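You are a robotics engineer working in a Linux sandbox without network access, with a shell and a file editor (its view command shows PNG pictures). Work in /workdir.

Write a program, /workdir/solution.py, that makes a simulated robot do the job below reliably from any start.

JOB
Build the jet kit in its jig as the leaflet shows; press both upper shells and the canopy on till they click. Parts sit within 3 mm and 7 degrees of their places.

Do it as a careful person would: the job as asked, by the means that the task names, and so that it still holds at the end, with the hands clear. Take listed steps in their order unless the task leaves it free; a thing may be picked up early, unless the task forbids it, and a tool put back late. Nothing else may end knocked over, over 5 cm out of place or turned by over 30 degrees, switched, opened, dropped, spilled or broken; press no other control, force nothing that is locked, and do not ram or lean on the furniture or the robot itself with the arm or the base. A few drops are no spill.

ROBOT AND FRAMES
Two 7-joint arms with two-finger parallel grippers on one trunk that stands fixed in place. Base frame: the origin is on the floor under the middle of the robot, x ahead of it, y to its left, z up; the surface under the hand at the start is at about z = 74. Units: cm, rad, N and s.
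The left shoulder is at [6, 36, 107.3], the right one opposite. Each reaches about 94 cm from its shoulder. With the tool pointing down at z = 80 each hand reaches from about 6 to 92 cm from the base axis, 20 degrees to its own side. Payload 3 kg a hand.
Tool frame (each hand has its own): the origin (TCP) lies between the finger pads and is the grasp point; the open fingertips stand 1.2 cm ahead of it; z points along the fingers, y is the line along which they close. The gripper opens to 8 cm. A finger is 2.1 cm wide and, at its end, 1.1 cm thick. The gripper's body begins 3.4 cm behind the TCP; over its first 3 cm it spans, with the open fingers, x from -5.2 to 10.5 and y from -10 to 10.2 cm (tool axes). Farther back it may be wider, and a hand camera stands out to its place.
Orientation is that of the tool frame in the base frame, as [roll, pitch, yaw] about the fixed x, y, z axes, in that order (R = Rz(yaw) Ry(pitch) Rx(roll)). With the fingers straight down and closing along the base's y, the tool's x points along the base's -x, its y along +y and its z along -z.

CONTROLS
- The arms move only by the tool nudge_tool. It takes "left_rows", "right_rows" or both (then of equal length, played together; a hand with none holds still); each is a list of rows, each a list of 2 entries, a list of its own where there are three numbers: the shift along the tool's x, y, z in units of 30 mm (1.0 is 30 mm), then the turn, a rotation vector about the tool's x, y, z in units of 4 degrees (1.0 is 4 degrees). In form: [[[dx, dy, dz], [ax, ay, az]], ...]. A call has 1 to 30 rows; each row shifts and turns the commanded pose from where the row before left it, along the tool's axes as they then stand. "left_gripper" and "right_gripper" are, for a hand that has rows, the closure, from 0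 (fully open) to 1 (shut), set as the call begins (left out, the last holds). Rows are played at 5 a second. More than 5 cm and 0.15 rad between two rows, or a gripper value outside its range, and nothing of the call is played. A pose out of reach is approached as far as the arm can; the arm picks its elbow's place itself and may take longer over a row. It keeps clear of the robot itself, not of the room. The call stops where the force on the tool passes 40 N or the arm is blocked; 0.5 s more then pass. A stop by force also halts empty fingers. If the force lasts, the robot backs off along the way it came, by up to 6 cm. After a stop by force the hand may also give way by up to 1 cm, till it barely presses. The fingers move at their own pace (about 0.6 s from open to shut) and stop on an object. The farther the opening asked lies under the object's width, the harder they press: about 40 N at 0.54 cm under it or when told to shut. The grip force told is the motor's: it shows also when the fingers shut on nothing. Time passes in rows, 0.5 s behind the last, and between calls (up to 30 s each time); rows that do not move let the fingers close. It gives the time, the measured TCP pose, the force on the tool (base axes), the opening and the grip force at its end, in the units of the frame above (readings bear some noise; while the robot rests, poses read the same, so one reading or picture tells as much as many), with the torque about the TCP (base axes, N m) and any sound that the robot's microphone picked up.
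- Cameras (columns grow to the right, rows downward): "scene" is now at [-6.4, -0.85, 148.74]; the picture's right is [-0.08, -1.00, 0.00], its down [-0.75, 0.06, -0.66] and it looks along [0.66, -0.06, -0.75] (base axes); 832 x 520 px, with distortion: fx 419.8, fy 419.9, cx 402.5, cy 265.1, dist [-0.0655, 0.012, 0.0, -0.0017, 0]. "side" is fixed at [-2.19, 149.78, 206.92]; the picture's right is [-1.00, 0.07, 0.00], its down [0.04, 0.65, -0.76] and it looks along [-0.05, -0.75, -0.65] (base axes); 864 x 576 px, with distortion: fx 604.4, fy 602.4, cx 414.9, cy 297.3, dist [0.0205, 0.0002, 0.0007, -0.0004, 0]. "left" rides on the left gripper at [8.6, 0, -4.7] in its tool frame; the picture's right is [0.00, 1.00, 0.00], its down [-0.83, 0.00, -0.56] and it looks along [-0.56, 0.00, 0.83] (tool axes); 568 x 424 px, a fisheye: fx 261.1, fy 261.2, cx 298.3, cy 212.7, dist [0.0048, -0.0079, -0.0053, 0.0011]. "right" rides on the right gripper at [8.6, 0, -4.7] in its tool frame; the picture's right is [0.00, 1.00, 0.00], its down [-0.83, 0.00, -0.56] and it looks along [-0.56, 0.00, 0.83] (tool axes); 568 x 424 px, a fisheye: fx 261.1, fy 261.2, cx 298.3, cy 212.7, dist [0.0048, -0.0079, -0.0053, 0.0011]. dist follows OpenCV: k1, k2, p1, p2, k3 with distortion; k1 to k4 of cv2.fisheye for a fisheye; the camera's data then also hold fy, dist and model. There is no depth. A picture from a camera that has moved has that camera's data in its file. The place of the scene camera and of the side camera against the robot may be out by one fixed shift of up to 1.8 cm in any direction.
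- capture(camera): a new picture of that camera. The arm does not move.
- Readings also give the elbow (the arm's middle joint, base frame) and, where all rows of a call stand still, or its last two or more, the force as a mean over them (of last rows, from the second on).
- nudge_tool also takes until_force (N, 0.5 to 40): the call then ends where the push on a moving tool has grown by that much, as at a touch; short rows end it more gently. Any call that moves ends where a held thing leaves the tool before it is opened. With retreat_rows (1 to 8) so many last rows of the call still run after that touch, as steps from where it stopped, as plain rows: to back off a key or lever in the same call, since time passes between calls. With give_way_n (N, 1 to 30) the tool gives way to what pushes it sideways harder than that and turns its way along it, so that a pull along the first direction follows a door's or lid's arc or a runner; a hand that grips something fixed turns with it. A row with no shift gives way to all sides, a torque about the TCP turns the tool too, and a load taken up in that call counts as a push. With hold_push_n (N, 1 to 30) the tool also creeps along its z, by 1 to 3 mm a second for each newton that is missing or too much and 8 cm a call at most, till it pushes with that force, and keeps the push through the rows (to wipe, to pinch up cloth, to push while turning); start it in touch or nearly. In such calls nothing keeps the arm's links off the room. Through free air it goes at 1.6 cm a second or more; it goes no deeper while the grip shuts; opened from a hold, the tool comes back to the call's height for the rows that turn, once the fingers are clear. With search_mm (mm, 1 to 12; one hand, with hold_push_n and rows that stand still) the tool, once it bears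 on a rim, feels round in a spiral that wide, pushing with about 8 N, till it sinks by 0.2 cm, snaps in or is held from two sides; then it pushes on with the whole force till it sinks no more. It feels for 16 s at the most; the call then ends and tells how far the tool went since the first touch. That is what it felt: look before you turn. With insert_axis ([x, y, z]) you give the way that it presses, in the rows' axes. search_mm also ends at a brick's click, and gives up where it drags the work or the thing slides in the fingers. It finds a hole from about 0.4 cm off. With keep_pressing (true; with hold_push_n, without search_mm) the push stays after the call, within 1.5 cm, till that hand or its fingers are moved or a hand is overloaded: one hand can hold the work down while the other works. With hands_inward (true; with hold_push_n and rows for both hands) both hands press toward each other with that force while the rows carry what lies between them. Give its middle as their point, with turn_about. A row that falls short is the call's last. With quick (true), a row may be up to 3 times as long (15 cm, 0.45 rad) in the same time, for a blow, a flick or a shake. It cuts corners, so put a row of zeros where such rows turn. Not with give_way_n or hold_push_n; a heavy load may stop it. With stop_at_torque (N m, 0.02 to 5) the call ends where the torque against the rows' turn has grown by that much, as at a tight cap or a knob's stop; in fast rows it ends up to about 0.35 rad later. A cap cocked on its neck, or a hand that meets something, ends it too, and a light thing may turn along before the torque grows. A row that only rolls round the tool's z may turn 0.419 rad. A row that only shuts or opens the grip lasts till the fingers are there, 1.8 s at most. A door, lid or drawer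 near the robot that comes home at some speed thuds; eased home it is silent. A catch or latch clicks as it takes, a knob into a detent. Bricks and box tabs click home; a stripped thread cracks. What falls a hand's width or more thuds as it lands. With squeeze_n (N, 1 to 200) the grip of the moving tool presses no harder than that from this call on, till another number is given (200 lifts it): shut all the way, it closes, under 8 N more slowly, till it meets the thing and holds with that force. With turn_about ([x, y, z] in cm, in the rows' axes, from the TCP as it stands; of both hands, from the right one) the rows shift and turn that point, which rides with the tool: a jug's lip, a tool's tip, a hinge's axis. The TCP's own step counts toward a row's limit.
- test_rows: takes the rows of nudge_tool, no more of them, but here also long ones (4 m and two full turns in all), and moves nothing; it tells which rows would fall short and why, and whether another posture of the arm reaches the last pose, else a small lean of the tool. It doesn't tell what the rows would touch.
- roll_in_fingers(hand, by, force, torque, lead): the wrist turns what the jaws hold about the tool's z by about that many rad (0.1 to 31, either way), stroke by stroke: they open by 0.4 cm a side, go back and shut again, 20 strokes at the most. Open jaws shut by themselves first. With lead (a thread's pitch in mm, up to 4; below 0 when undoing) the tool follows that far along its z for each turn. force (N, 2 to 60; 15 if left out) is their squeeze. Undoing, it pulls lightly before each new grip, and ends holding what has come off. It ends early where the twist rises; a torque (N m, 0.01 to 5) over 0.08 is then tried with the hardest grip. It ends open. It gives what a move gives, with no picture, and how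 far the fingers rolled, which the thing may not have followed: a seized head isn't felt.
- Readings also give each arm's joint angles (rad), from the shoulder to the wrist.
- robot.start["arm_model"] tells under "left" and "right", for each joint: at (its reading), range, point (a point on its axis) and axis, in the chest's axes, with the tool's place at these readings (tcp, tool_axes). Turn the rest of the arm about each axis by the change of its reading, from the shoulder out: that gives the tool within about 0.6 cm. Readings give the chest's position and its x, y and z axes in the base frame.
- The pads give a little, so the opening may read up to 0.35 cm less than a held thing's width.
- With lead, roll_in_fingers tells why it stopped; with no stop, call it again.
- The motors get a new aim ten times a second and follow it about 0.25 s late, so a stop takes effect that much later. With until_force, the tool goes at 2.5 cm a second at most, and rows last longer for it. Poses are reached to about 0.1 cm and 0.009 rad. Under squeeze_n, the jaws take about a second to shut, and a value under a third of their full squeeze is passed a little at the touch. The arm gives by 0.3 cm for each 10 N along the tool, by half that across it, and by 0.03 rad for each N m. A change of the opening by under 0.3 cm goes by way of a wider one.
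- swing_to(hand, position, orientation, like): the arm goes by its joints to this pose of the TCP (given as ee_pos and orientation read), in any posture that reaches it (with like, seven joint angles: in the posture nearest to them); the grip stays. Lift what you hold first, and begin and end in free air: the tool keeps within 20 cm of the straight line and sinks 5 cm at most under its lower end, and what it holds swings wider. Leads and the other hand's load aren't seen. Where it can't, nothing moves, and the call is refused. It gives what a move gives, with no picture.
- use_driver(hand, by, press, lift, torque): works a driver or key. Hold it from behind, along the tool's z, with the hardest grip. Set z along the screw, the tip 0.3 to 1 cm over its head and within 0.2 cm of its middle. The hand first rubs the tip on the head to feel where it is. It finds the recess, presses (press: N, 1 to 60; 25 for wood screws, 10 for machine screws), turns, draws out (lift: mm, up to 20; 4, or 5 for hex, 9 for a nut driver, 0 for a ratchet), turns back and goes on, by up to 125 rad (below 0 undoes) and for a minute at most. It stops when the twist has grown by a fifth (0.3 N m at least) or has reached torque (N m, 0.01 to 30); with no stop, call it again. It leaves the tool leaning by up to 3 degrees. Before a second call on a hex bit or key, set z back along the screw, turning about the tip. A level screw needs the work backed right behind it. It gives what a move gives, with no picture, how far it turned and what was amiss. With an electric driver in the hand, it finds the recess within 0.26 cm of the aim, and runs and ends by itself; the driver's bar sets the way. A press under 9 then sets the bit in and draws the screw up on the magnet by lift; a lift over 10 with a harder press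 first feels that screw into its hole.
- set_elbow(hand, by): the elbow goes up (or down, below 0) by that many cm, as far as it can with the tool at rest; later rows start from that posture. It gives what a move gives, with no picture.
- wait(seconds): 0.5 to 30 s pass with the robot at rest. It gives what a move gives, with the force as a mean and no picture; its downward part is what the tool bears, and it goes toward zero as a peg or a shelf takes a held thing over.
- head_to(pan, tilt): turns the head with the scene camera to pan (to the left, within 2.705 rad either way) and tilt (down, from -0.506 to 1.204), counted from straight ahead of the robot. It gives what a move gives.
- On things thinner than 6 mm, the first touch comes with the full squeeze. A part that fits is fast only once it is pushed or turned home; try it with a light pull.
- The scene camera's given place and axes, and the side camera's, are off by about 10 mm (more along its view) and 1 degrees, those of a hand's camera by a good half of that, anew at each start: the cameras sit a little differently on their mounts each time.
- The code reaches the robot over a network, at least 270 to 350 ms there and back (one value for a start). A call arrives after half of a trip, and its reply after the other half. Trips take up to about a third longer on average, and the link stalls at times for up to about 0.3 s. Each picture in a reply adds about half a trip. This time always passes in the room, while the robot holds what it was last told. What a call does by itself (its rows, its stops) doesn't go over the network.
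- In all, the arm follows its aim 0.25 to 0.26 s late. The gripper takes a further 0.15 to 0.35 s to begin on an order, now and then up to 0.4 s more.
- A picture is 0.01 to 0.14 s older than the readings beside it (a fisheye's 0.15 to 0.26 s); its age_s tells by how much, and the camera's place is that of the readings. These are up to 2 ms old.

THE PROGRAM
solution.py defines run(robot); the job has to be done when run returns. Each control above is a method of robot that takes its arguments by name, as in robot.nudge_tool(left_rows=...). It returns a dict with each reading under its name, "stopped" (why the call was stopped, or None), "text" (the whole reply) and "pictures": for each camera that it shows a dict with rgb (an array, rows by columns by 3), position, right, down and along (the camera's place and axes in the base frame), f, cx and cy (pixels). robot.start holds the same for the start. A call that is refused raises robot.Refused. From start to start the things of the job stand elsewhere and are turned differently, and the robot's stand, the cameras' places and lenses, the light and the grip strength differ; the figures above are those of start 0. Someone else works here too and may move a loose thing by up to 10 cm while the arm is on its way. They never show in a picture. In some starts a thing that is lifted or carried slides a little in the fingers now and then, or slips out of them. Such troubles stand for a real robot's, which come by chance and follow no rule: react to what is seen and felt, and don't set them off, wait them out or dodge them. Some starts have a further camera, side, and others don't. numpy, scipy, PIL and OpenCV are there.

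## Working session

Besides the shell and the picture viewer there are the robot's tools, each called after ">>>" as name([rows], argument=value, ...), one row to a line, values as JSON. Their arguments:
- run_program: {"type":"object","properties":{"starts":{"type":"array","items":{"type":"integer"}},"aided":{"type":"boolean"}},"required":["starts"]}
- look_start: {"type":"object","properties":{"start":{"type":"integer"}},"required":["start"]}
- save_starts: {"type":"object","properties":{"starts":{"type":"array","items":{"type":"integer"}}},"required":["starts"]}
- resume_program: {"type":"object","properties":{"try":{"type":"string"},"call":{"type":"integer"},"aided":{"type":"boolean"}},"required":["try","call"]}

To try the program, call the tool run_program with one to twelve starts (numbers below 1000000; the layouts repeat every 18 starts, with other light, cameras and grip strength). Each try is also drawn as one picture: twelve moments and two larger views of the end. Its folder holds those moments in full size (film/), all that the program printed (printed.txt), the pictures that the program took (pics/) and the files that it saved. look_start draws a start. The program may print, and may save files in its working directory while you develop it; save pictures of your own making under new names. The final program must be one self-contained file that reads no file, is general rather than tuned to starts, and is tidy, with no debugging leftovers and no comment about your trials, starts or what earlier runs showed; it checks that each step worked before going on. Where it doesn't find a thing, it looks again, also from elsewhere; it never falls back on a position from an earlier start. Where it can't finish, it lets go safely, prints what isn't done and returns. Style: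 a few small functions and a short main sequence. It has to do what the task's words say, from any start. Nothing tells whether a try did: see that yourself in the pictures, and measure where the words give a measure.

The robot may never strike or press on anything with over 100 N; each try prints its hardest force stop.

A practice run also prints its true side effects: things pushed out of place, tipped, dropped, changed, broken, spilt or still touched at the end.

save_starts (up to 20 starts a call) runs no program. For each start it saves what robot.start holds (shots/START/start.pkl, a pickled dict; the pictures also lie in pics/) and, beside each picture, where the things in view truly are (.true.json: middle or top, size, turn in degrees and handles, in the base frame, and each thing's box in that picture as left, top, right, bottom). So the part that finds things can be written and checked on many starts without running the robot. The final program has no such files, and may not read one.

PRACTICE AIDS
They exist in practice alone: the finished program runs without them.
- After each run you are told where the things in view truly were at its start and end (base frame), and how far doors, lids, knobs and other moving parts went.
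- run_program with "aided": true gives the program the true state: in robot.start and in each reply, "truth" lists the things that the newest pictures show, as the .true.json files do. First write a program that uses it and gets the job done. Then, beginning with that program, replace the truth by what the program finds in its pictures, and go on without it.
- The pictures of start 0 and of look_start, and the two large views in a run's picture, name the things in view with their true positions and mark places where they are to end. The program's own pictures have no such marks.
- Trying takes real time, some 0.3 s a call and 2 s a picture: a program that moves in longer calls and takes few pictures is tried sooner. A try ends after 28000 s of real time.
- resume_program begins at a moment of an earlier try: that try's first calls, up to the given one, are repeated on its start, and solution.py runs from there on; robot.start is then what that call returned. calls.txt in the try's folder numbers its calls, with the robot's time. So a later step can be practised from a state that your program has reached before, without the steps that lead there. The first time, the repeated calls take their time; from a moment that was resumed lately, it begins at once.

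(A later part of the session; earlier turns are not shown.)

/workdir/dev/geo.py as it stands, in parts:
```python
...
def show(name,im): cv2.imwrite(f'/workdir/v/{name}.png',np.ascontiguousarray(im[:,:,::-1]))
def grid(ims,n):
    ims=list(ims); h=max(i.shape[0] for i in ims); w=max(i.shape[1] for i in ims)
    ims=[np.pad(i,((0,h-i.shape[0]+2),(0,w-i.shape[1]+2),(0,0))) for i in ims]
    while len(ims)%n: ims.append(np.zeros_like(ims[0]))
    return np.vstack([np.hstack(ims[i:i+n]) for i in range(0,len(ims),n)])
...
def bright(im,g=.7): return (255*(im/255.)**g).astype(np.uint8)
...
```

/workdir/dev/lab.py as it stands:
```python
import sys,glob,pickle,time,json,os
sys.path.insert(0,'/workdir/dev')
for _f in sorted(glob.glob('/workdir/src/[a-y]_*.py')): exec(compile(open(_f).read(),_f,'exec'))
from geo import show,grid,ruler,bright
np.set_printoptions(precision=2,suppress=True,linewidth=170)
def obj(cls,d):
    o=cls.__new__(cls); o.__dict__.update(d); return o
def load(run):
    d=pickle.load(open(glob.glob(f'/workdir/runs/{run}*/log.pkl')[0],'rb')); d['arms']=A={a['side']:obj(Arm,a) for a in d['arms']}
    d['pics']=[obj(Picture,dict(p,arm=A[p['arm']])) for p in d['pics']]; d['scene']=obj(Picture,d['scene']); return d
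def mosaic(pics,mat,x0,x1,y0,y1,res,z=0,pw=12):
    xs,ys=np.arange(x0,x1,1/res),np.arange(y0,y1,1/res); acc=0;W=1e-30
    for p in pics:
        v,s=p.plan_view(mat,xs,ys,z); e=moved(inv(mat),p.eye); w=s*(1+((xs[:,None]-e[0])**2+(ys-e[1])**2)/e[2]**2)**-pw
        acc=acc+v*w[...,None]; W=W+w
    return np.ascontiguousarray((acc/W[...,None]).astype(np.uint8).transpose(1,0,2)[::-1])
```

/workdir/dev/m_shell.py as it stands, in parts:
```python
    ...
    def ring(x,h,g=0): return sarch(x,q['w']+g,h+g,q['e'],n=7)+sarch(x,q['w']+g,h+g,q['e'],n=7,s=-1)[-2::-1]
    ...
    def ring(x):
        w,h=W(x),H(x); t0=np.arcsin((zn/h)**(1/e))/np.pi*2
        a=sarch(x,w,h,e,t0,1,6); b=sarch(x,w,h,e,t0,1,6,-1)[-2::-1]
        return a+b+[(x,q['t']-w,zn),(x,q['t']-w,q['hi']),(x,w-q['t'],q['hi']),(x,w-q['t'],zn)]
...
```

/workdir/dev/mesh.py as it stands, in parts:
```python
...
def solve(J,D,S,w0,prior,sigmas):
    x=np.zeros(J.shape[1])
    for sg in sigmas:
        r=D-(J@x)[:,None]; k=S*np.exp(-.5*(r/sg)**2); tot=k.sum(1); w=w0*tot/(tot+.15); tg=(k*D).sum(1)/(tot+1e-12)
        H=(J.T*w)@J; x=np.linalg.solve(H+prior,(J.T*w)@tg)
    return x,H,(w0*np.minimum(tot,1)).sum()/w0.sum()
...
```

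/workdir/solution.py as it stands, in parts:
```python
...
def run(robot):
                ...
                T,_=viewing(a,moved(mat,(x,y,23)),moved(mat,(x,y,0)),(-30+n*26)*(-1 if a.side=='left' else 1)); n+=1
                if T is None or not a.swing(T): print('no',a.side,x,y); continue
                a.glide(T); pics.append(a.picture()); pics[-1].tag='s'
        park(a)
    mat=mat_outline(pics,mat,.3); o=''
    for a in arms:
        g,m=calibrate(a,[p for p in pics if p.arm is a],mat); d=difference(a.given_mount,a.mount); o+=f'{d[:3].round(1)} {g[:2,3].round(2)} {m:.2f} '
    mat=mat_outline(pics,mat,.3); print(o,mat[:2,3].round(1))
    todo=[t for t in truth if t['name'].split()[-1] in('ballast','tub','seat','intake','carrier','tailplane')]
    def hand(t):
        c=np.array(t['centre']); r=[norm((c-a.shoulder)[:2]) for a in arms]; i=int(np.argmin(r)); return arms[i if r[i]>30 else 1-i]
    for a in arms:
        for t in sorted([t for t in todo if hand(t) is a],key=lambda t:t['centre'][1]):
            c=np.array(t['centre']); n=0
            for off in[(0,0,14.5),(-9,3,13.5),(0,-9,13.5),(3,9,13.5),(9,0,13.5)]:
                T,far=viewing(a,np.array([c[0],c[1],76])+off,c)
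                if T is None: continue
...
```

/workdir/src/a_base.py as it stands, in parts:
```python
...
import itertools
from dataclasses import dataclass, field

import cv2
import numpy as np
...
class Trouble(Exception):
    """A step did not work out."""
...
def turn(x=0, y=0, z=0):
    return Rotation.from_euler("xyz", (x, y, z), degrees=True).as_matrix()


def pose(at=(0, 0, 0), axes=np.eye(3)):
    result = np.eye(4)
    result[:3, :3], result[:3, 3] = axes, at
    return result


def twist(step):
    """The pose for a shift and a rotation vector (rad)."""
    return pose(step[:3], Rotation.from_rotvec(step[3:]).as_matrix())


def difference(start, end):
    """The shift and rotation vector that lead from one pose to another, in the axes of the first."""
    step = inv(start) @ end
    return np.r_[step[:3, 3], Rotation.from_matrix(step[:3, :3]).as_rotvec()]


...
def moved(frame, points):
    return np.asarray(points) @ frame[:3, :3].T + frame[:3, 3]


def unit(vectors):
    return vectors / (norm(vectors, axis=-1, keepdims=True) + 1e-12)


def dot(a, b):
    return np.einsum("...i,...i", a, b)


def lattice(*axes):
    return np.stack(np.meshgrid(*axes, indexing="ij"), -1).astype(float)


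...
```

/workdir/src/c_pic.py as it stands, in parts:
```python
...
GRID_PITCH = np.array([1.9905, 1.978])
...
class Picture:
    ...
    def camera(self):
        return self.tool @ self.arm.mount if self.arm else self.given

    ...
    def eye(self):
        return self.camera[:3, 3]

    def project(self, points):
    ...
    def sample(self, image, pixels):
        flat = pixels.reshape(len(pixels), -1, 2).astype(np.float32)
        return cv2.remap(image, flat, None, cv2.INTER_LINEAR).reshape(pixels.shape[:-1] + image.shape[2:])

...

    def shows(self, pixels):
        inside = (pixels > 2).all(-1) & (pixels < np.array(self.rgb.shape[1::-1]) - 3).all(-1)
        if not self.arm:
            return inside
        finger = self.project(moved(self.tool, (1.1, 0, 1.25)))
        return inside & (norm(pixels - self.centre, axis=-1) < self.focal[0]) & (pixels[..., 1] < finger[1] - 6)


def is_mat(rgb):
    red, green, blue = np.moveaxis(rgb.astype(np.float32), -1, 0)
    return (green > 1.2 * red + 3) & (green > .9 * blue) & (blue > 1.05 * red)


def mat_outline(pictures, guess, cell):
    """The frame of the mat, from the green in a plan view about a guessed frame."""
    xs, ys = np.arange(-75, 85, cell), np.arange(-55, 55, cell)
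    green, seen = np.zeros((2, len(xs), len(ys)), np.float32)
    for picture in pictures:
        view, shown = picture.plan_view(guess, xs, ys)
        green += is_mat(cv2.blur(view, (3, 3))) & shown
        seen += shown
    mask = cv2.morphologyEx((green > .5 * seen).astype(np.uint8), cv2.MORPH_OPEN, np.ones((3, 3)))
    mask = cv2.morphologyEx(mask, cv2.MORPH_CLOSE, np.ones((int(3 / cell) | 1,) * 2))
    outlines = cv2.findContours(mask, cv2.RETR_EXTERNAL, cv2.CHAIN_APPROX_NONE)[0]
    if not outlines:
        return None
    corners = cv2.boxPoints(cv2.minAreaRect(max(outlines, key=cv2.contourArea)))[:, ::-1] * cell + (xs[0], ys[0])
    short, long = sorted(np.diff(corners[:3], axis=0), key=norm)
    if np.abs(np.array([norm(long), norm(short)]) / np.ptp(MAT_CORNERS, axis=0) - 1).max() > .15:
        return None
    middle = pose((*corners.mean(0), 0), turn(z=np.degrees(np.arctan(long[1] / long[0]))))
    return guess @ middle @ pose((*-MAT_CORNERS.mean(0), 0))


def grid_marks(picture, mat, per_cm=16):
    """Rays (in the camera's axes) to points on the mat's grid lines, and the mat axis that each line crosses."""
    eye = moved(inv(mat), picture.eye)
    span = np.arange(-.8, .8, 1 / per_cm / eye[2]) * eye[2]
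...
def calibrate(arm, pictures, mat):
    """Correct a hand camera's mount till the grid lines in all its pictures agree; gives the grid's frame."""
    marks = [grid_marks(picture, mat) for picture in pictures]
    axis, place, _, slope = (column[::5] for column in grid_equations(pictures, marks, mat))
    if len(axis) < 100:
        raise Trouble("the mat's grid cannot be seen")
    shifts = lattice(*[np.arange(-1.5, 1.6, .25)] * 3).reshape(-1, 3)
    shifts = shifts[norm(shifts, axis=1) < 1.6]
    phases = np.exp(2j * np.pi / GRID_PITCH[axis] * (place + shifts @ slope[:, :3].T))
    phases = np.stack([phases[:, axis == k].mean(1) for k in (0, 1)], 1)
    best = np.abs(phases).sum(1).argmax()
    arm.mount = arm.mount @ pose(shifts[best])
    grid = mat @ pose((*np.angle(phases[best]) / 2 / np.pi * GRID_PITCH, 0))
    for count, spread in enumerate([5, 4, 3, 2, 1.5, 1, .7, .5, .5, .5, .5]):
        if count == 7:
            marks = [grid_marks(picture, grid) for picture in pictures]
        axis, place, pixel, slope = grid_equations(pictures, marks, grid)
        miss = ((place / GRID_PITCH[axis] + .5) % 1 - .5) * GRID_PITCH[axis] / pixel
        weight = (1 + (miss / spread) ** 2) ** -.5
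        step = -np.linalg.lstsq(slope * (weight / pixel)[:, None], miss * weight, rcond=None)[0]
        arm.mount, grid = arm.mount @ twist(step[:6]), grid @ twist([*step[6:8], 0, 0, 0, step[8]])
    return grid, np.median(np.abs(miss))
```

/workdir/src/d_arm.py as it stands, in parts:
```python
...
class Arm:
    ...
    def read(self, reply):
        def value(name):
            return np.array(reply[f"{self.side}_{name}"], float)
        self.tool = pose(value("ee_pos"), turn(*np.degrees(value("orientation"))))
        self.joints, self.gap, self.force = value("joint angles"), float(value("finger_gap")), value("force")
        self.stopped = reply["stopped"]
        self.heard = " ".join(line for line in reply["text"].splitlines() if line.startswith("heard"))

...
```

View /workdir/v/a.png

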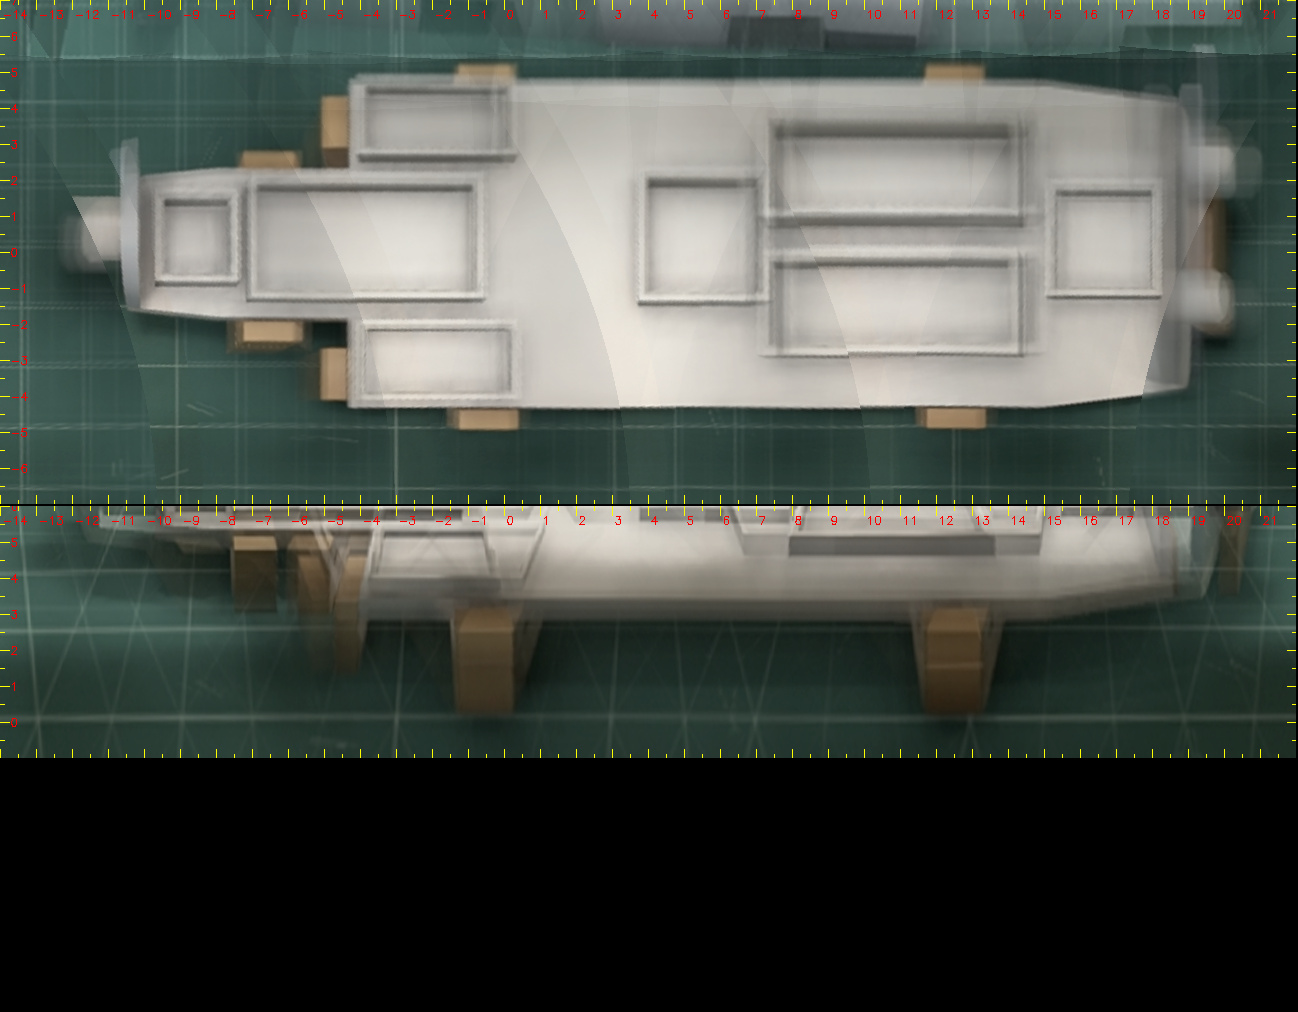

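View /workdir/v/b.png

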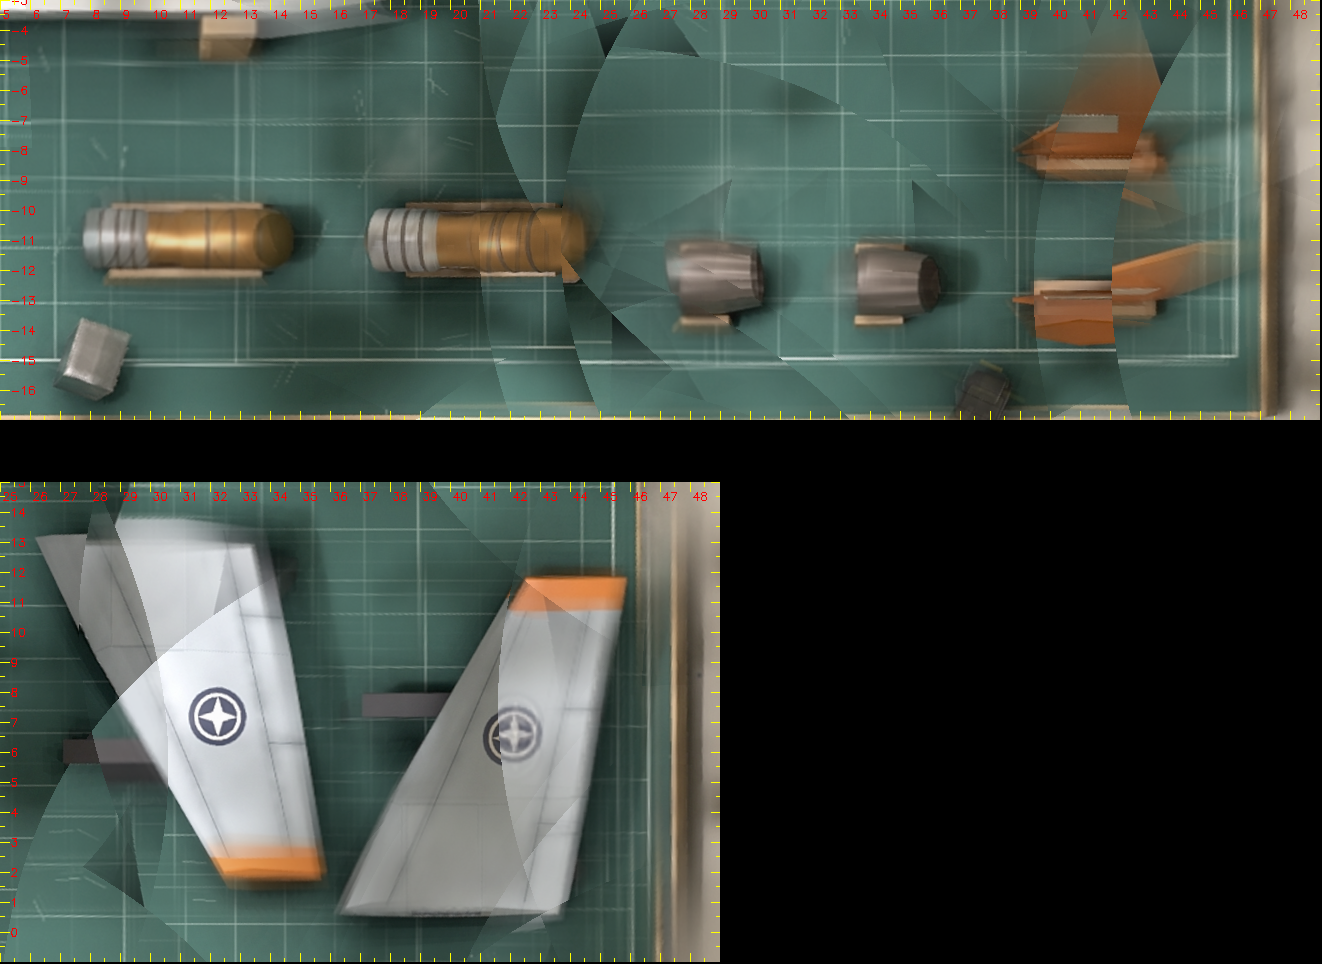

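```bash
cd /workdir/src; cat > b_shapes.py <<'E'


# ---------------------------------------------------------------- shapes

def loft(rings, paint, capped=True):
    """A body through rings of points, as corners and painted faces; paint may differ from ring to ring."""
    rings = np.array(rings, float)
    count, size = rings.shape[:2]
    paints = [paint] * count if isinstance(paint, str) else paint
    faces = [([i * size + j, i * size + (j + 1) % size, (i + 1) * size + (j + 1) % size, (i + 1) * size + j], paints[i])
             for i in range(count - 1) for j in range(size)]
    if capped:
        faces += [(list(range(size)), paints[0]), (list(range((count - 1) * size, count * size)), paints[-1])]
    return rings.reshape(-1, 3), faces


def oblong(x, y, length, width, z):
    return [(x + a * length / 2, y + b * width / 2, z) for a, b in ((-1, -1), (1, -1), (1, 1), (-1, 1))]


def block(x, y, length, width, bottom, top, paint):
    return loft([oblong(x, y, length, width, z) for z in (bottom, top)], paint)


def pocket(x, y, outer, inner, bottom, top, paint, floor=None):
    return loft([oblong(x, y, *outer, bottom), oblong(x, y, *outer, top), oblong(x, y, *inner, top),
                 oblong(x, y, *inner, floor or bottom)], paint, capped=False)


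def plate(outline, half_width, paint):
    return loft([[(x, y, z) for x, z in outline] for y in (-half_width, half_width)], paint)


def turned(profile, paint, y=0, z=0):
    angles = np.arange(20) * np.pi / 10
    return loft([np.c_[np.full(20, x), y + r * np.cos(angles), z + r * np.sin(angles)] for x, r in profile], paint)


def arch(x, half_width, height, roundness, base=0, sweep=(0, 180), count=13):
    angles = np.radians(np.linspace(*sweep, count))
    return [(x, half_width * np.sign(c) * abs(c) ** roundness, base + height * abs(s) ** roundness)
            for c, s in zip(np.cos(angles), np.sin(angles))]


def aerofoil(lead, trail, half_thickness):
    return [(lead + u * (trail - lead), v * half_thickness)
            for u, v in ((0, 0), (.27, 1), (.65, 1), (1, 0), (.65, -1), (.27, -1))]


def mirrored(bodies):
    return [(corners * (1, -1, 1), faces) for corners, faces in bodies]


def both_sides(*bodies):
    return list(bodies) + mirrored(bodies)


def hidden(points, eye, triangles):
    """Which points have a triangle between them and the eye."""
    a, b, c = (triangles - eye).astype(np.float32).transpose(1, 0, 2)
    rays, normal = (points - eye).astype(np.float32), np.cross(b - a, c - a)
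    depth = dot(normal, a)
    covered = rays @ (normal * np.sign(depth)[:, None]).T * .996 > np.abs(depth)
    for start, end in ((a, b), (b, c), (c, a)):
        covered &= rays @ (np.cross(start, end - start) * np.sign(depth)[:, None]).T > 0
    return covered.any(1)


class Shape:
    """Bodies as triangles, as points along their edges and as painted points on their skin."""

    def __init__(self, bodies, spacing=.2):
        polygons = [(corners[face], paint) for corners, faces in bodies for face, paint in faces]
        self.triangles = np.array([(p[0], p[i], p[i + 1]) for p, _ in polygons for i in range(1, len(p) - 1)])
        self.corners = np.vstack([corners for corners, _ in bodies])
        self.sample_skin([paint for p, paint in polygons for _ in p[2:]], 1.5 * spacing)
        self.sample_edges(bodies, spacing)
        self.centre = self.skin.mean(0)
        self.radius = norm(self.corners - self.centre, axis=1).max()
        self.cloud = np.vstack([self.skin, self.edges[::2]])

    def sample_skin(self, paints, spacing):
        a, b, c = self.triangles.transpose(1, 0, 2)
        normals = np.cross(b - a, c - a)
        area = np.cumsum(norm(normals, axis=1)) / 2
        which = np.searchsorted(area, np.arange(spacing ** 2 / 2, area[-1], spacing ** 2))
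        shares = np.outer(np.arange(len(which)), (.7549, .5698)) % 1
        shares = np.where(shares.sum(1, keepdims=True) > 1, 1 - shares, shares)
        self.skin = a[which] + shares[:, :1] * (b - a)[which] + shares[:, 1:] * (c - a)[which]
        self.normals, self.paints = unit(normals[which]), np.array([PAINTS.index(paint) for paint in paints])[which]

    def sample_edges(self, bodies, spacing):
        rows = []
        for corners, faces in bodies:
            beside = {}
            for face, paint in faces:
                for ends in zip(face, face[1:] + face[:1]):
                    beside.setdefault(tuple(sorted(ends)), []).append((corners[face].mean(0), paint))
            for (i, j), sides in beside.items():
                length, along = norm(corners[j] - corners[i]), unit(corners[j] - corners[i])
                flanks = np.array([sides[0][0], sides[-1][0]]) - corners[i]
                flanks = unit(flanks - np.outer(flanks @ along, along))
                sharp = flanks[0] @ flanks[1] > -.8 or sides[0][1] != sides[-1][1]
                count = max(1, round(length / spacing)) * (length > .06)
                rows += [(*(corners[i] + along * length * (k + .5) / count), *along, *flanks.ravel(), length / count, sharp)
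                         for k in range(count)]
        self.edges, self.along, self.flank, self.other_flank, rest = np.split(np.array(rows), [3, 6, 9, 12], 1)
        self.lengths, self.sharp = rest[:, 0], rest[:, 1] > 0

    def outline(self, eye):
        """Which edge points lie on a contour as seen from the eye."""
        across = np.cross(self.edges - eye, self.along)
        return dot(across, self.flank) * dot(across, self.other_flank) > 0


PAINTS = ["mat", "table", "grey", "white", "cream", "black", "olive", "orange", "steel", "brass", "iron", "glass", "wood"]
DECK = 2.6


def hull_bodies():
    def deck(*stations):
        return loft([[(x, -w, DECK - .55), (x, w, DECK - .55), (x, w, DECK + .02), (x, -w, DECK + .02)]
                     for x, w in stations], "white")

    def seat(x, y, length, width, height):
        return pocket(x, y, (length + .3, width + .3), (length, width), DECK + .02, DECK + .02 + height, "white")

    def bulkhead(ends, half_width, height, roundness):
        return loft([arch(x, half_width, height, roundness, DECK) + [(x, -half_width, 2.05), (x, half_width, 2.05)]
                     for x in ends], "grey")

    return [deck((-10.07, 1.73), (-8, 1.95), (-4.1, 1.95)), deck((-4.21, 4.31), (15, 4.31), (18.59, 3.85)),
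            seat(-8.59, 0, 1.8, 1.95, .36), seat(-4.01, 0, 6.15, 2.78, .35), seat(5.39, 0, 2.93, 2.93, .45),
            seat(16.65, 0, 2.55, 2.55, .3), bulkhead((-10.41, -10.05), 1.72, 2.4, .6), bulkhead((18.59, 19), 3.71, 2.64, .4),
            turned([(-12.02, .55), (-11.82, .7), (-10.45, .7)], "white", 0, 3.4),
            *both_sides(seat(-1.91, 3.09, 3.75, 1.66, .27), seat(11, 1.7, 6.75, 2.15, .68),
                        turned([(20.5, .45), (20.3, .6), (19, .6)], "white", 1.7, 3.87))]


def fixture_bodies():
    """The jig and the rests, in the mat's frame."""
    jig = both_sides(block(-6.55, 2.25, 1.7, .55, 0, 2.4, "wood"), block(-4.7, 3.4, .8, 1.45, 0, 2.4, "wood"),
                     *(block(x, 4.67, 1.7, .6, 0, 2.4, "wood") for x in (-.55, 12.45)))
    rails = [block(x, y + side * offset, length, width, 0, height, "wood")
             for x, y, length, offset, width, height in
             ((11.2, -11, 5.2, 1.15, .25, .5), (21, -11, 5.2, 1.15, .25, .5), (28.6, -12.47, 1.6, 1.28, .25, .5),
              (34.4, -12.47, 1.6, 1.28, .25, .5), (41.4, -8.15, 4, .4, .4, .9), (41.4, -12.95, 4, .4, .4, .9),
              (-16.6, -13.03, 1.6, 1.75, .3, .8)) for side in (-1, 1)]
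    bars = [block(x, y, 6.4, .8, 0, 1.3, "black") for x, y in ((30.3, 6), (30.3, 11.8), (40.3, 7.6), (40.3, 1.7))]
    return jig + rails + bars + [block(19.45, 0, .85, 3.2, 0, 2.4, "wood")]


def tub_bodies():
    return [block(0, 0, 6, 2.6, 0, .2, "olive")] + [
        body for x in (-1.4, 1.4) for body in (pocket(x, 0, (2.56, 2.54), (1.62, 1.62), .2, 1.57, "olive", .35),
                                               block(x - 1.14, 0, .35, 1.93, 1.57, 2.13, "black"))]


def seat_bodies():
    return [plate([(.11, 1.25), (.11, 2.5), (.7, 2.5), (.7, 0), (-.7, 0), (-.7, 1.25)], .69, "black"),
            block(.34, 0, .66, .9, 2.5, 3, "black"), block(-.04, 0, .14, .64, 2.86, 3.01, "orange")]


def intake_bodies():
    return [plate([(-1.79, 0), (1.79, 0), (1.79, 2.23), (-2.7, 2.23), (-1.79, .33)], .745, "grey"),
            *both_sides(block(-1.48, .75, .3, .02, .74, 2.1, "orange"))]


def spar_bodies():
    bar = [[(x * width / 2, y, z) for x, z in ((-1, .95), (1, .95), (1, 1.37), (-1, 1.37))]
           for y, width in ((1.4, 2.22), (7.8, 2.22), (8.2, 1.8))]
    return [block(0, 0, 2.8, 2.78, 0, 2.33, "cream"), *both_sides(loft(bar, "cream"))]


def tailplane_bodies():
    def blade(stations, paint):
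        return loft([[(lead, y, .7 - t), (trail, y, .7 - t), (trail, y, .7 + t), (lead, y, .7 + t)]
                     for y, lead, trail, t in stations], paint)
    return [block(0, 0, 2.39, 2.39, 0, 1.82, "grey"),
            *both_sides(blade([(1.2, -1.4, 1.41, .15), (4.43, -1.4, 1.41, .15)], "grey"),
                        blade([(4.43, -1.4, 1.93, .14), (8.58, 1.8, 3.88, .08), (9.5, 2.5, 4.31, .07)], ["grey", "orange"]))]


def front_shell_bodies():
    nose = ((-5.2, 1.8, 2.36), (-3.8, 1.85, 2.49), (-2.51, 1.92, 2.63))
    cheek = [arch(x, w, h, .53, 0, (0, 78), 7) + [(x, .8, h - .4), (x, w - .55, h - .5), (x, w - .55, 0)] for x, w, h in nose]
    wall = [[(x, y, z) for y, z in ((1.93, 0), (1.92, 1), (1.88, 1.8), (1.77, 2.33), (1.37, 2.33), (1.37, 0))]
            for x in (-2.51, 4.19)]
    panel = [[(x, -.8, h - .4), (x, -.8, h - .03), (x, 0, h), (x, .8, h - .03), (x, .8, h - .4)] for x, _, h in nose[::2]]
    return [loft(panel, "iron"), loft([arch(4.19, 1.93, 2.65, .53, count=17), arch(5.14, 1.93, 2.8, .53, count=17)], "grey"),
            *both_sides(loft(cheek, "grey"), loft(wall, "grey"), block(.9, 1.91, 5, .06, .83, 1.1, "orange"))]


def rear_shell_bodies():
    def half_width(x):
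        return np.interp(x, (14.6, 18.15), (4.29, 3.85))

    def roof(x, height):
        inner = half_width(x) - 1
        rise = np.degrees(np.arcsin((1.5 / height) ** (1 / .37)))
        return arch(x, half_width(x), height, .37, 0, (rise, 180 - rise), 11) + [
            (x, -inner, 1.5), (x, -inner, 2.4), (x, inner, 2.4), (x, inner, 1.5)]

    skirts = [loft([[(x, half_width(x) - d, z) for d, z in ((0, low), (.05, 1.5), (1, 1.5), (1, low))] for x in ends], "grey")
              for *ends, low in ((0, 3.87, 0), (3.87, 6.15, 1.3), (6.15, 14.8, 0), (14.8, 18.15, .9))]
    spine = [arch(x, w, h, .54, 2.6, count=11)
             for x, w, h in ((0, 1.2, 1.54), (3, 1.2, 1.52), (6, 1.15, 1.3), (9.5, 1, 1.05), (13.6, .55, .36))]
    return [loft([roof(0, 2.8), roof(14.6, 2.77), roof(18.15, 2.65)], "grey"), loft(spine, "grey"),
            *both_sides(*skirts, pocket(15.28, 2.62, (3.72, .85), (3.35, .47), 2.4, 3.61, "grey", 2.8))]


def canopy_bodies():
    stations = ((-3.28, .7), (-3.15, .8), (-2.12, 1.66), (-1.99, 1.7), (0, 1.82), (.13, 1.82), (2.2, 1.75), (3.17, 1.42), (3.3, 1.39))
    paints = ["iron", "glass", "iron", "glass", "iron", "glass", "glass", "iron"]
    return [loft([arch(x, 1.57, height, .57) for x, height in stations], paints)]


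def fin_bodies():
    blade = [[(x, y, z) for x, y in aerofoil(lead, trail, t)] for lead, trail, t, z in ((-2.59, 2.63, .2, .93), (1.55, 3.82, .12, 5.82))]
    return [loft(blade, "orange"), block(0, 0, 3.1, .34, 0, .93, "orange"),
            plate([(-.53, 2.23), (1.49, 2.23), (1.75, 2.97), (.05, 2.97)], .21, "white")]


def wing_bodies():
    stations = ((0, -3.5, 3.93, .42), (10.41, 2.1, 5.74, .19), (11.41, 2.64, 5.91, .17))
    return [loft([[(x, y, z) for x, z in aerofoil(lead, trail, t)] for y, lead, trail, t in stations], ["grey", "orange"])]


def engine_bodies():
    profile = [(-3.32, .82), (-3.07, 1), (-1.2, 1), (-1.15, .9), (-.45, .9), (.2, 1), (3.04, 1), (3.32, .85)]
    return [turned(profile, ["steel"] * 3 + ["brass"] * 4)]


def nozzle_bodies():
    return [turned([(1.5, .66), (0, .66), (0, 1.12), (1.08, 1.15), (2.59, .9), (2.59, .85), (1.6, .7)], "iron")]


def nose_bodies():
    return [turned([(-1.5, .75), (0, .75), (0, 1.7), (-1.1, 1.64), (-2.2, 1.46), (-3.3, 1.11), (-4.4, .64), (-5.1, .24),
                    (-5.4, .04)], "black")]


SHAPES = {
    "hull": Shape(hull_bodies(), .3), "fixtures": Shape(fixture_bodies(), .3),
    "ballast": Shape([block(0, 0, 1.59, 1.78, 0, 1.5, "steel")], .12), "tub": Shape(tub_bodies()),
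    "seat": Shape(seat_bodies(), .12), "intake": Shape(intake_bodies(), .15), "engine": Shape(engine_bodies()),
    "tailplane": Shape(tailplane_bodies(), .25), "spar": Shape(spar_bodies(), .25),
    "front shell": Shape(front_shell_bodies(), .25), "rear shell": Shape(rear_shell_bodies(), .35),
    "fin": Shape(fin_bodies()), "canopy": Shape(canopy_bodies()), "nozzle": Shape(nozzle_bodies(), .15),
    "nose cone": Shape(nose_bodies()),
    "starboard wing": Shape(wing_bodies(), .25), "port wing": Shape(mirrored(wing_bodies()), .25)}
E
cd ..; python3 - <<'E'
import time; t=time.time()
exec(open('/workdir/dev/lab.py').read()); print(time.time()-t)
for k,s in SHAPES.items(): print(k,len(s.triangles),len(s.edges),s.sharp.sum(),len(s.skin),s.centre,round(s.radius,1))
import sys
from mesh import load as ld, near as nr, crop
C=ld('008_start12'); G=[p for p in C if p['tag']=='grip']; print(len(G),[p['gap'] for p in G])
ims=[cv2.resize(cv2.imread(f)[220:424,150:450,::-1],None,fx=2,fy=2,interpolation=cv2.INTER_CUBIC) for f in ['runs/011_start0/pics/020_right.png','runs/020_start0/pics/562_right.png']+sorted(glob.glob('runs/018_start0/pics/*.png'))[:8:2]]
show('a',grid(ims,3))
E
```

```text
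1.5709314346313477
hull 692 2982 2452 3443 [6.07 0.   2.61] 18.1
fixtures 324 1840 1840 1679 [21.06 -0.8   0.79] 41.0
ballast 12 160 160 487 [-0.01  0.01  0.75] 1.4
tub 84 760 736 1044 [-0.1  -0.    0.74] 3.4
seat 44 302 302 583 [0.15 0.   1.36] 1.8
intake 40 308 298 771 [-0.32  0.    1.18] 2.7
engine 316 920 100 510 [ 0.01 -0.    0.  ] 3.4
tailplane 76 624 624 937 [0.75 0.02 0.75] 10.2
spar 52 472 428 828 [0.   0.03 1.16] 8.3
front shell 256 1197 858 1229 [0.07 0.   1.27] 5.7
rear shell 336 2334 1377 2487 [8.83 0.01 2.1 ] 10.2
fin 44 399 285 581 [0.91 0.   2.56] 4.4
canopy 230 842 408 710 [0.11 0.02 0.71] 3.8
nozzle 276 960 180 675 [ 1.24 -0.   -0.  ] 1.7
nose cone 356 1140 100 629 [-1.67 -0.   -0.  ] 3.7
starboard wing 32 408 216 915 [ 1.93  4.86 -0.  ] 7.7
port wing 32 408 216 915 [ 1.93 -4.86 -0.  ] 7.7
5 [8.0, 8.0, 8.0, 8.0, 8.0]
```

View /workdir/v/a.png

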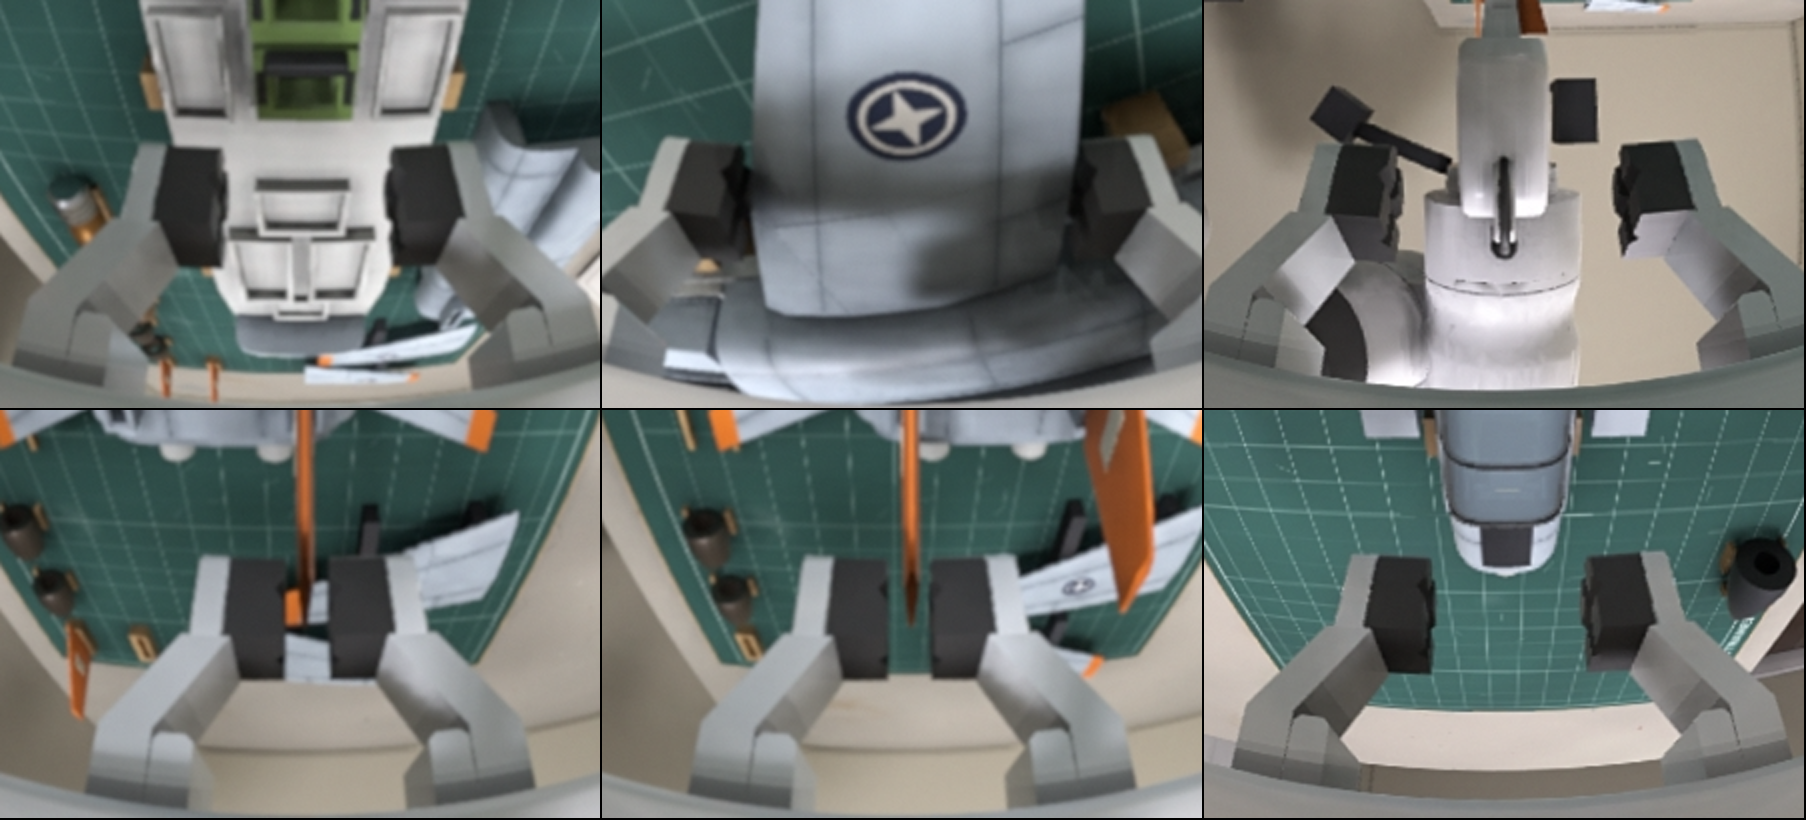

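```bash
cd /workdir/src; python3 - <<'E'
s=open('c_pic.py').read()
a=s.index('    def shows(self, pixels):'); b=s.index('def is_mat')
s=s[:a]+'''    def shows(self, pixels):
        return self.sample(self.open_view, pixels) == 255

    @cached_property
    def open_view(self):
        """The pixels that show the room rather than the gripper or the rim of the lens."""
        mask = np.full(self.rgb.shape[:2], 255, np.uint8)
        if self.arm:
            mask[norm(lattice(*map(np.arange, mask.shape)) - self.centre[::-1], axis=-1) > self.focal[0]] = 0
            palm = [(2.2, y, -3.3) for y in np.linspace(-10, 10, 11)] + [(8, y, -9) for y in (10, -10)]
            cv2.fillPoly(mask, [self.project(moved(self.tool, palm)).round().astype(np.int32)], 0)
            mask[int(self.project(moved(self.tool, palm[5]))[1]):] = 0
            for low, high in finger_boxes(self.gap):
                pixels = self.project(moved(self.tool, box_corners(low, high)))
                cv2.fillConvexPoly(mask, cv2.convexHull(pixels.round().astype(np.int32)), 0)
        return cv2.erode(mask, np.ones((5, 5), np.uint8), borderValue=0)

    @cached_property
    def plain(self):
        """The picture with the mat's thin grid lines taken out."""
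        opened = cv2.morphologyEx(self.rgb, cv2.MORPH_OPEN, cv2.getStructuringElement(cv2.MORPH_ELLIPSE, (5, 5)))
        on_mat = cv2.erode(is_mat(opened).astype(np.uint8), np.ones((3, 3), np.uint8))
        return np.where(on_mat[..., None] > 0, opened, self.rgb)


def box_corners(low, high):
    return np.array(list(itertools.product(*zip(low, high))))


def finger_boxes(gap):
    """Both fingers as boxes in the tool's frame."""
    steps = ((1.25, .3, 0, 1.12), (.3, -.6, 0, 1.4), (-.6, -1.4, .05, 1.9), (-1.4, -3.4, .7, 2.7))
    return [((-1.05, min(ends), back), (1.05, max(ends), front)) for front, back, inner, outer in steps
            for ends in np.outer((-1, 1), (gap / 2 + inner, gap / 2 + outer))]


'''+s[b:]
s=s.replace('''        flat = pixels.reshape(len(pixels), -1, 2).astype(np.float32)
''','''        flat = pixels.reshape(len(pixels), -1, 2).astype(np.float32)
''')
s=s.replace('''    shifts = lattice(*[np.arange(-1.5, 1.6, .25)] * 3).reshape(-1, 3)
    shifts = shifts[norm(shifts, axis=1) < 1.6]
    phases = np.exp(2j * np.pi / GRID_PITCH[axis] * (place + shifts @ slope[:, :3].T))
    phases = np.stack([phases[:, axis == k].mean(1) for k in (0, 1)], 1)
''','''    shifts = lattice(np.arange(-2, 2.1, .25), np.arange(-2, 2.1, .25), np.arange(-3, 3.1, .3)).reshape(-1, 3)
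    phases = np.array([[np.exp(2j * np.pi / GRID_PITCH[k] * (place + slope[:, :3] @ shift)[axis == k]).mean()
                        for k in (0, 1)] for shift in shifts])
''')
s=s.replace('''    arm.mount = arm.mount @ pose(shifts[best])
''','''    arm.mount = arm.mount @ pose(shifts[best])
''')
s=s.replace('''    return grid, np.median(np.abs(miss))''','''    if np.median(np.abs(miss)) > .6:
        raise Trouble(f"the {arm.side} camera does not agree with the mat's grid")
    return grid''')
open('c_pic.py','w').write(s)
s=open('a_base.py').read()
s=s.replace("from dataclasses import dataclass, field\n","from dataclasses import dataclass, field\nfrom functools import cached_property\n")
open('a_base.py','w').write(s)
E
cat > e_fit.py <<'E'


# ---------------------------------------------------------------- matching shapes to pictures

NOTHING = np.zeros((0, 3, 3))


def in_sight(points, shape, where, picture, others):
    """Which points of a shape the picture shows; others are triangles of things that may be in the way."""
    seen = picture.shows(picture.project(moved(where, points))) if len(points) else np.zeros(0, bool)
    eye, others = moved(inv(where), picture.eye), moved(inv(where), others)
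    seen[seen] = ~hidden(points[seen], eye, np.concatenate([shape.triangles, others]))
    return seen


def visible_edges(shape, where, picture, others):
    """Edge points in sight, about three pixels apart, and how surely each shows as an edge."""
    eye = moved(inv(where), picture.eye)
    contour = shape.outline(eye)
    offsets = shape.edges - eye
    pixels = shape.lengths * norm(np.cross(shape.along, unit(offsets)), axis=1) / norm(offsets, axis=1) * picture.focal[0]
    chosen = np.flatnonzero(np.diff(np.cumsum(pixels * (contour | shape.sharp)) // 3, prepend=0))
    chosen = chosen[in_sight(shape.edges[chosen], shape, where, picture, others)]
    return chosen, np.where(contour[chosen], 1, .6)


def edges_beside(picture, points, along, reach):
    """Across each edge point: pixels per cm of shift, and the offsets and strengths of the picture's edges."""
    pixels = picture.project(points[:, None] + np.vstack([np.zeros(3), .05 * np.eye(3)]))
    slope = (pixels[:, 1:] - pixels[:, :1]) / .05
    tangent = unit(np.einsum("ni,nij->nj", along, slope))
    normal, steps = tangent[:, ::-1] * (-1, 1), np.arange(-reach - 1, reach + 1.1, .5)
    line = pixels[:, :1] + normal[:, None] * steps[:, None]
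    profile = sum(picture.sample(picture.plain, line + k * tangent[:, None]).astype(np.float32) for k in (-1, 0, 1)) / 3
    change = norm(profile[:, 2:] - profile[:, :-2], axis=2) / (profile.mean((1, 2))[:, None] + 25)
    before, at, after = change[:, :-2], change[:, 1:-1], change[:, 2:]
    peak = (at >= before) & (at > after)
    offsets = steps[2:-2] + peak * .25 * (before - after) / np.minimum(before - 2 * at + after, -1e-9)
    return dot(slope, normal[:, None]), offsets, peak * at ** 2 / (at ** 2 + .12 ** 2)


def refine(shape, guess, pictures, spread, axes=np.eye(3), reaches=(7, 4, 2), others=NOTHING):
    """Move a shape till its edges lie on those in the pictures; gives the pose and the share of edges found.

    spread says how far the guess may be out along (cm) and about (degrees) the given axes.
    """
    where, total, support = guess, np.zeros(6), 0
    stiffness = np.diag(4 / np.r_[spread[:3], np.radians(spread[3:])] ** 2)
    for reach in reaches:
        pivot, parts = pose(moved(where, shape.centre), axes), []
        for picture in pictures:
            chosen, weight = visible_edges(shape, where, picture, others)
            if len(chosen):
                points = moved(where, shape.edges[chosen])
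                slope, offsets, strength = edges_beside(picture, points, shape.along[chosen] @ where[:3, :3].T, reach)
                parts.append((np.c_[slope @ axes, np.cross(points - pivot[:3, 3], slope) @ axes], offsets, strength, weight))
        if not parts:
            return guess, 0
        slope, offsets, strength, weight = map(np.concatenate, zip(*parts))
        step = np.zeros(6)
        for blur in np.geomspace(.45 * reach, .7, 8):
            pull = strength * np.exp(-.5 * ((offsets - (slope @ step)[:, None]) / blur) ** 2)
            found = pull.sum(1)
            weighted = slope.T * weight / (found + .15)
            step = np.linalg.solve(weighted * found @ slope + stiffness, weighted @ dot(pull, offsets) - stiffness @ total)
        where, total = pivot @ twist(step) @ inv(pivot) @ where, total + step
        support = np.average(np.minimum(found, 1), weights=weight)
    return where, support
E
cd ..; cat >> dev/lab.py <<'E'
NAME={'nose ballast':'ballast','cockpit tub':'tub','ejection seat':'seat','air intake':'intake','spar carrier':'spar','tailplane':'tailplane'}
def crop(p,c,w,res,T=None,shape=None,others=None,gamma=.75):
    c=np.array(c,float); d=unit(c-p.eye); ex=unit(np.cross(p.camera[:3,1],d)); ey=np.cross(d,ex); F=pose(c,np.c_[ey,ex,-d]); g=(np.arange(int(w*res))+.5)/res-w/2
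    im=np.ascontiguousarray(bright(cv2.remap(p.rgb,p.project(moved(F,lattice(g,g,[0])[:,:,0])),None,cv2.INTER_CUBIC),gamma))
    if T is not None:
        i,_=visible_edges(shape,T,p,NOTHING if others is None else others); X=moved(T,shape.edges[i])-p.eye; Y=X*(norm(c-p.eye)/(X@d))[:,None]
        for u,v in zip((Y@ex+w/2)*res-.5,(Y@ey+w/2)*res-.5):
            if 0<=u<len(im)-1 and 0<=v<len(im)-1: im[int(v):int(v)+2,int(u):int(u)+2]=(255,0,255)
    return im
def rpy(T): return Rotation.from_matrix(T[:3,:3]).as_euler('xyz',degrees=True)
def true_pose(t):
    s=SHAPES[NAME[t['name']]]; R=turn(z=t['yaw']); return pose(np.array(t['centre'])-R@((s.corners.min(0)+s.corners.max(0))/2),R)
def groups(d):
    G={}
    for p in d['pics']:
        if p.tag!='s': G.setdefault(id(p.tag),(p.tag,[]))[1].append(p)
    return list(G.values())
RUNS=(18,19,21,22,24,25,27,28,31,35)
E
python3 - <<'E'
exec(open('/workdir/dev/lab.py').read())
o=[]
for r in (18,24,35):
    d=load(f'022_start{r}')
    for t,P in groups(d):
        if t['tilt']>3: continue
        s=SHAPES[NAME[t['name']]]; T0=true_pose(t); t0=time.time(); T,sup=refine(s,T0,P,(.5,.5,.5,10,10,10)); e=difference(T0,T)
        print(r,NAME[t['name']],len(P),e[:3],np.degrees(e[3:]).round(1),'z %.2f'%T[2,3],'sup %.2f'%sup,'%.2fs'%(time.time()-t0))
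        w=s.radius*2.3; o.append(crop(P[1],moved(T,s.centre),w,300/w,T,s))
show('a',grid(o[:18],6))
E
```

```text
18 seat 3 [ 0.03 -0.05  0.11] [ 0.1 -0.8 -0.7] z 74.11 sup 0.56 0.18s
18 intake 3 [0.09 0.01 0.08] [-0.  -1.9  0. ] z 75.07 sup 0.57 0.17s
18 intake 3 [0.02 0.01 0.1 ] [-0.3 -1.9 -0.1] z 75.08 sup 0.59 0.17s
18 spar 3 [-0.07 -0.01 -0.23] [0.1 0.2 0. ] z 74.80 sup 0.69 0.18s
18 tailplane 3 [-0.05 -0.03  0.  ] [ 0.3 -0.3 -0.1] z 74.99 sup 0.56 0.20s
18 ballast 3 [-0.    0.04  0.05] [2.5 1.8 0. ] z 74.00 sup 0.47 0.15s
18 tub 3 [ 0.1  -0.06  0.05] [-0.4  0.9 -0.4] z 73.99 sup 0.52 0.20s
18 seat 3 [-0.1  -0.    0.06] [ 0.5  0.2 -0.2] z 74.05 sup 0.57 0.16s
24 ballast 3 [-0.03 -0.02  0.05] [0.  1.3 0.7] z 75.00 sup 0.54 0.13s
24 tub 3 [0.11 0.04 0.07] [-0.2  0.4  0.2] z 75.00 sup 0.59 0.18s
24 intake 3 [ 0.04 -0.01  0.05] [ 0.3 -1.9  0.2] z 75.04 sup 0.70 0.14s
24 spar 3 [-0.05 -0.   -0.2 ] [-0.  -0.1 -0.1] z 74.84 sup 0.66 0.16s
24 seat 3 [-0.04  0.02  0.05] [-0.1 -0.1 -0.5] z 74.05 sup 0.68 0.14s
35 intake 3 [-0.    0.01  0.09] [-0.3 -1.5 -0.5] z 75.07 sup 0.72 0.14s
35 seat 3 [0.08 0.02 0.06] [-0.5 -0.6  0.3] z 75.05 sup 0.58 0.14s
35 intake 3 [0.04 0.05 0.03] [ 0.6 -1.  -0.5] z 75.02 sup 0.67 0.14s
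35 spar 3 [-0.07  0.01 -0.13] [0.2 0.1 0.2] z 74.91 sup 0.73 0.16s
35 ballast 3 [-0.02  0.    0.07] [ 0.1  1.5 -0.1] z 74.02 sup 0.58 0.13s
35 seat 3 [-0.04  0.07  0.05] [-0.3 -0.2 -0.2] z 74.04 sup 0.70 0.14s
35 tub 3 [-0.02  0.05  0.09] [ 0.9  0.7 -0.5] z 75.02 sup 0.70 0.18s
```

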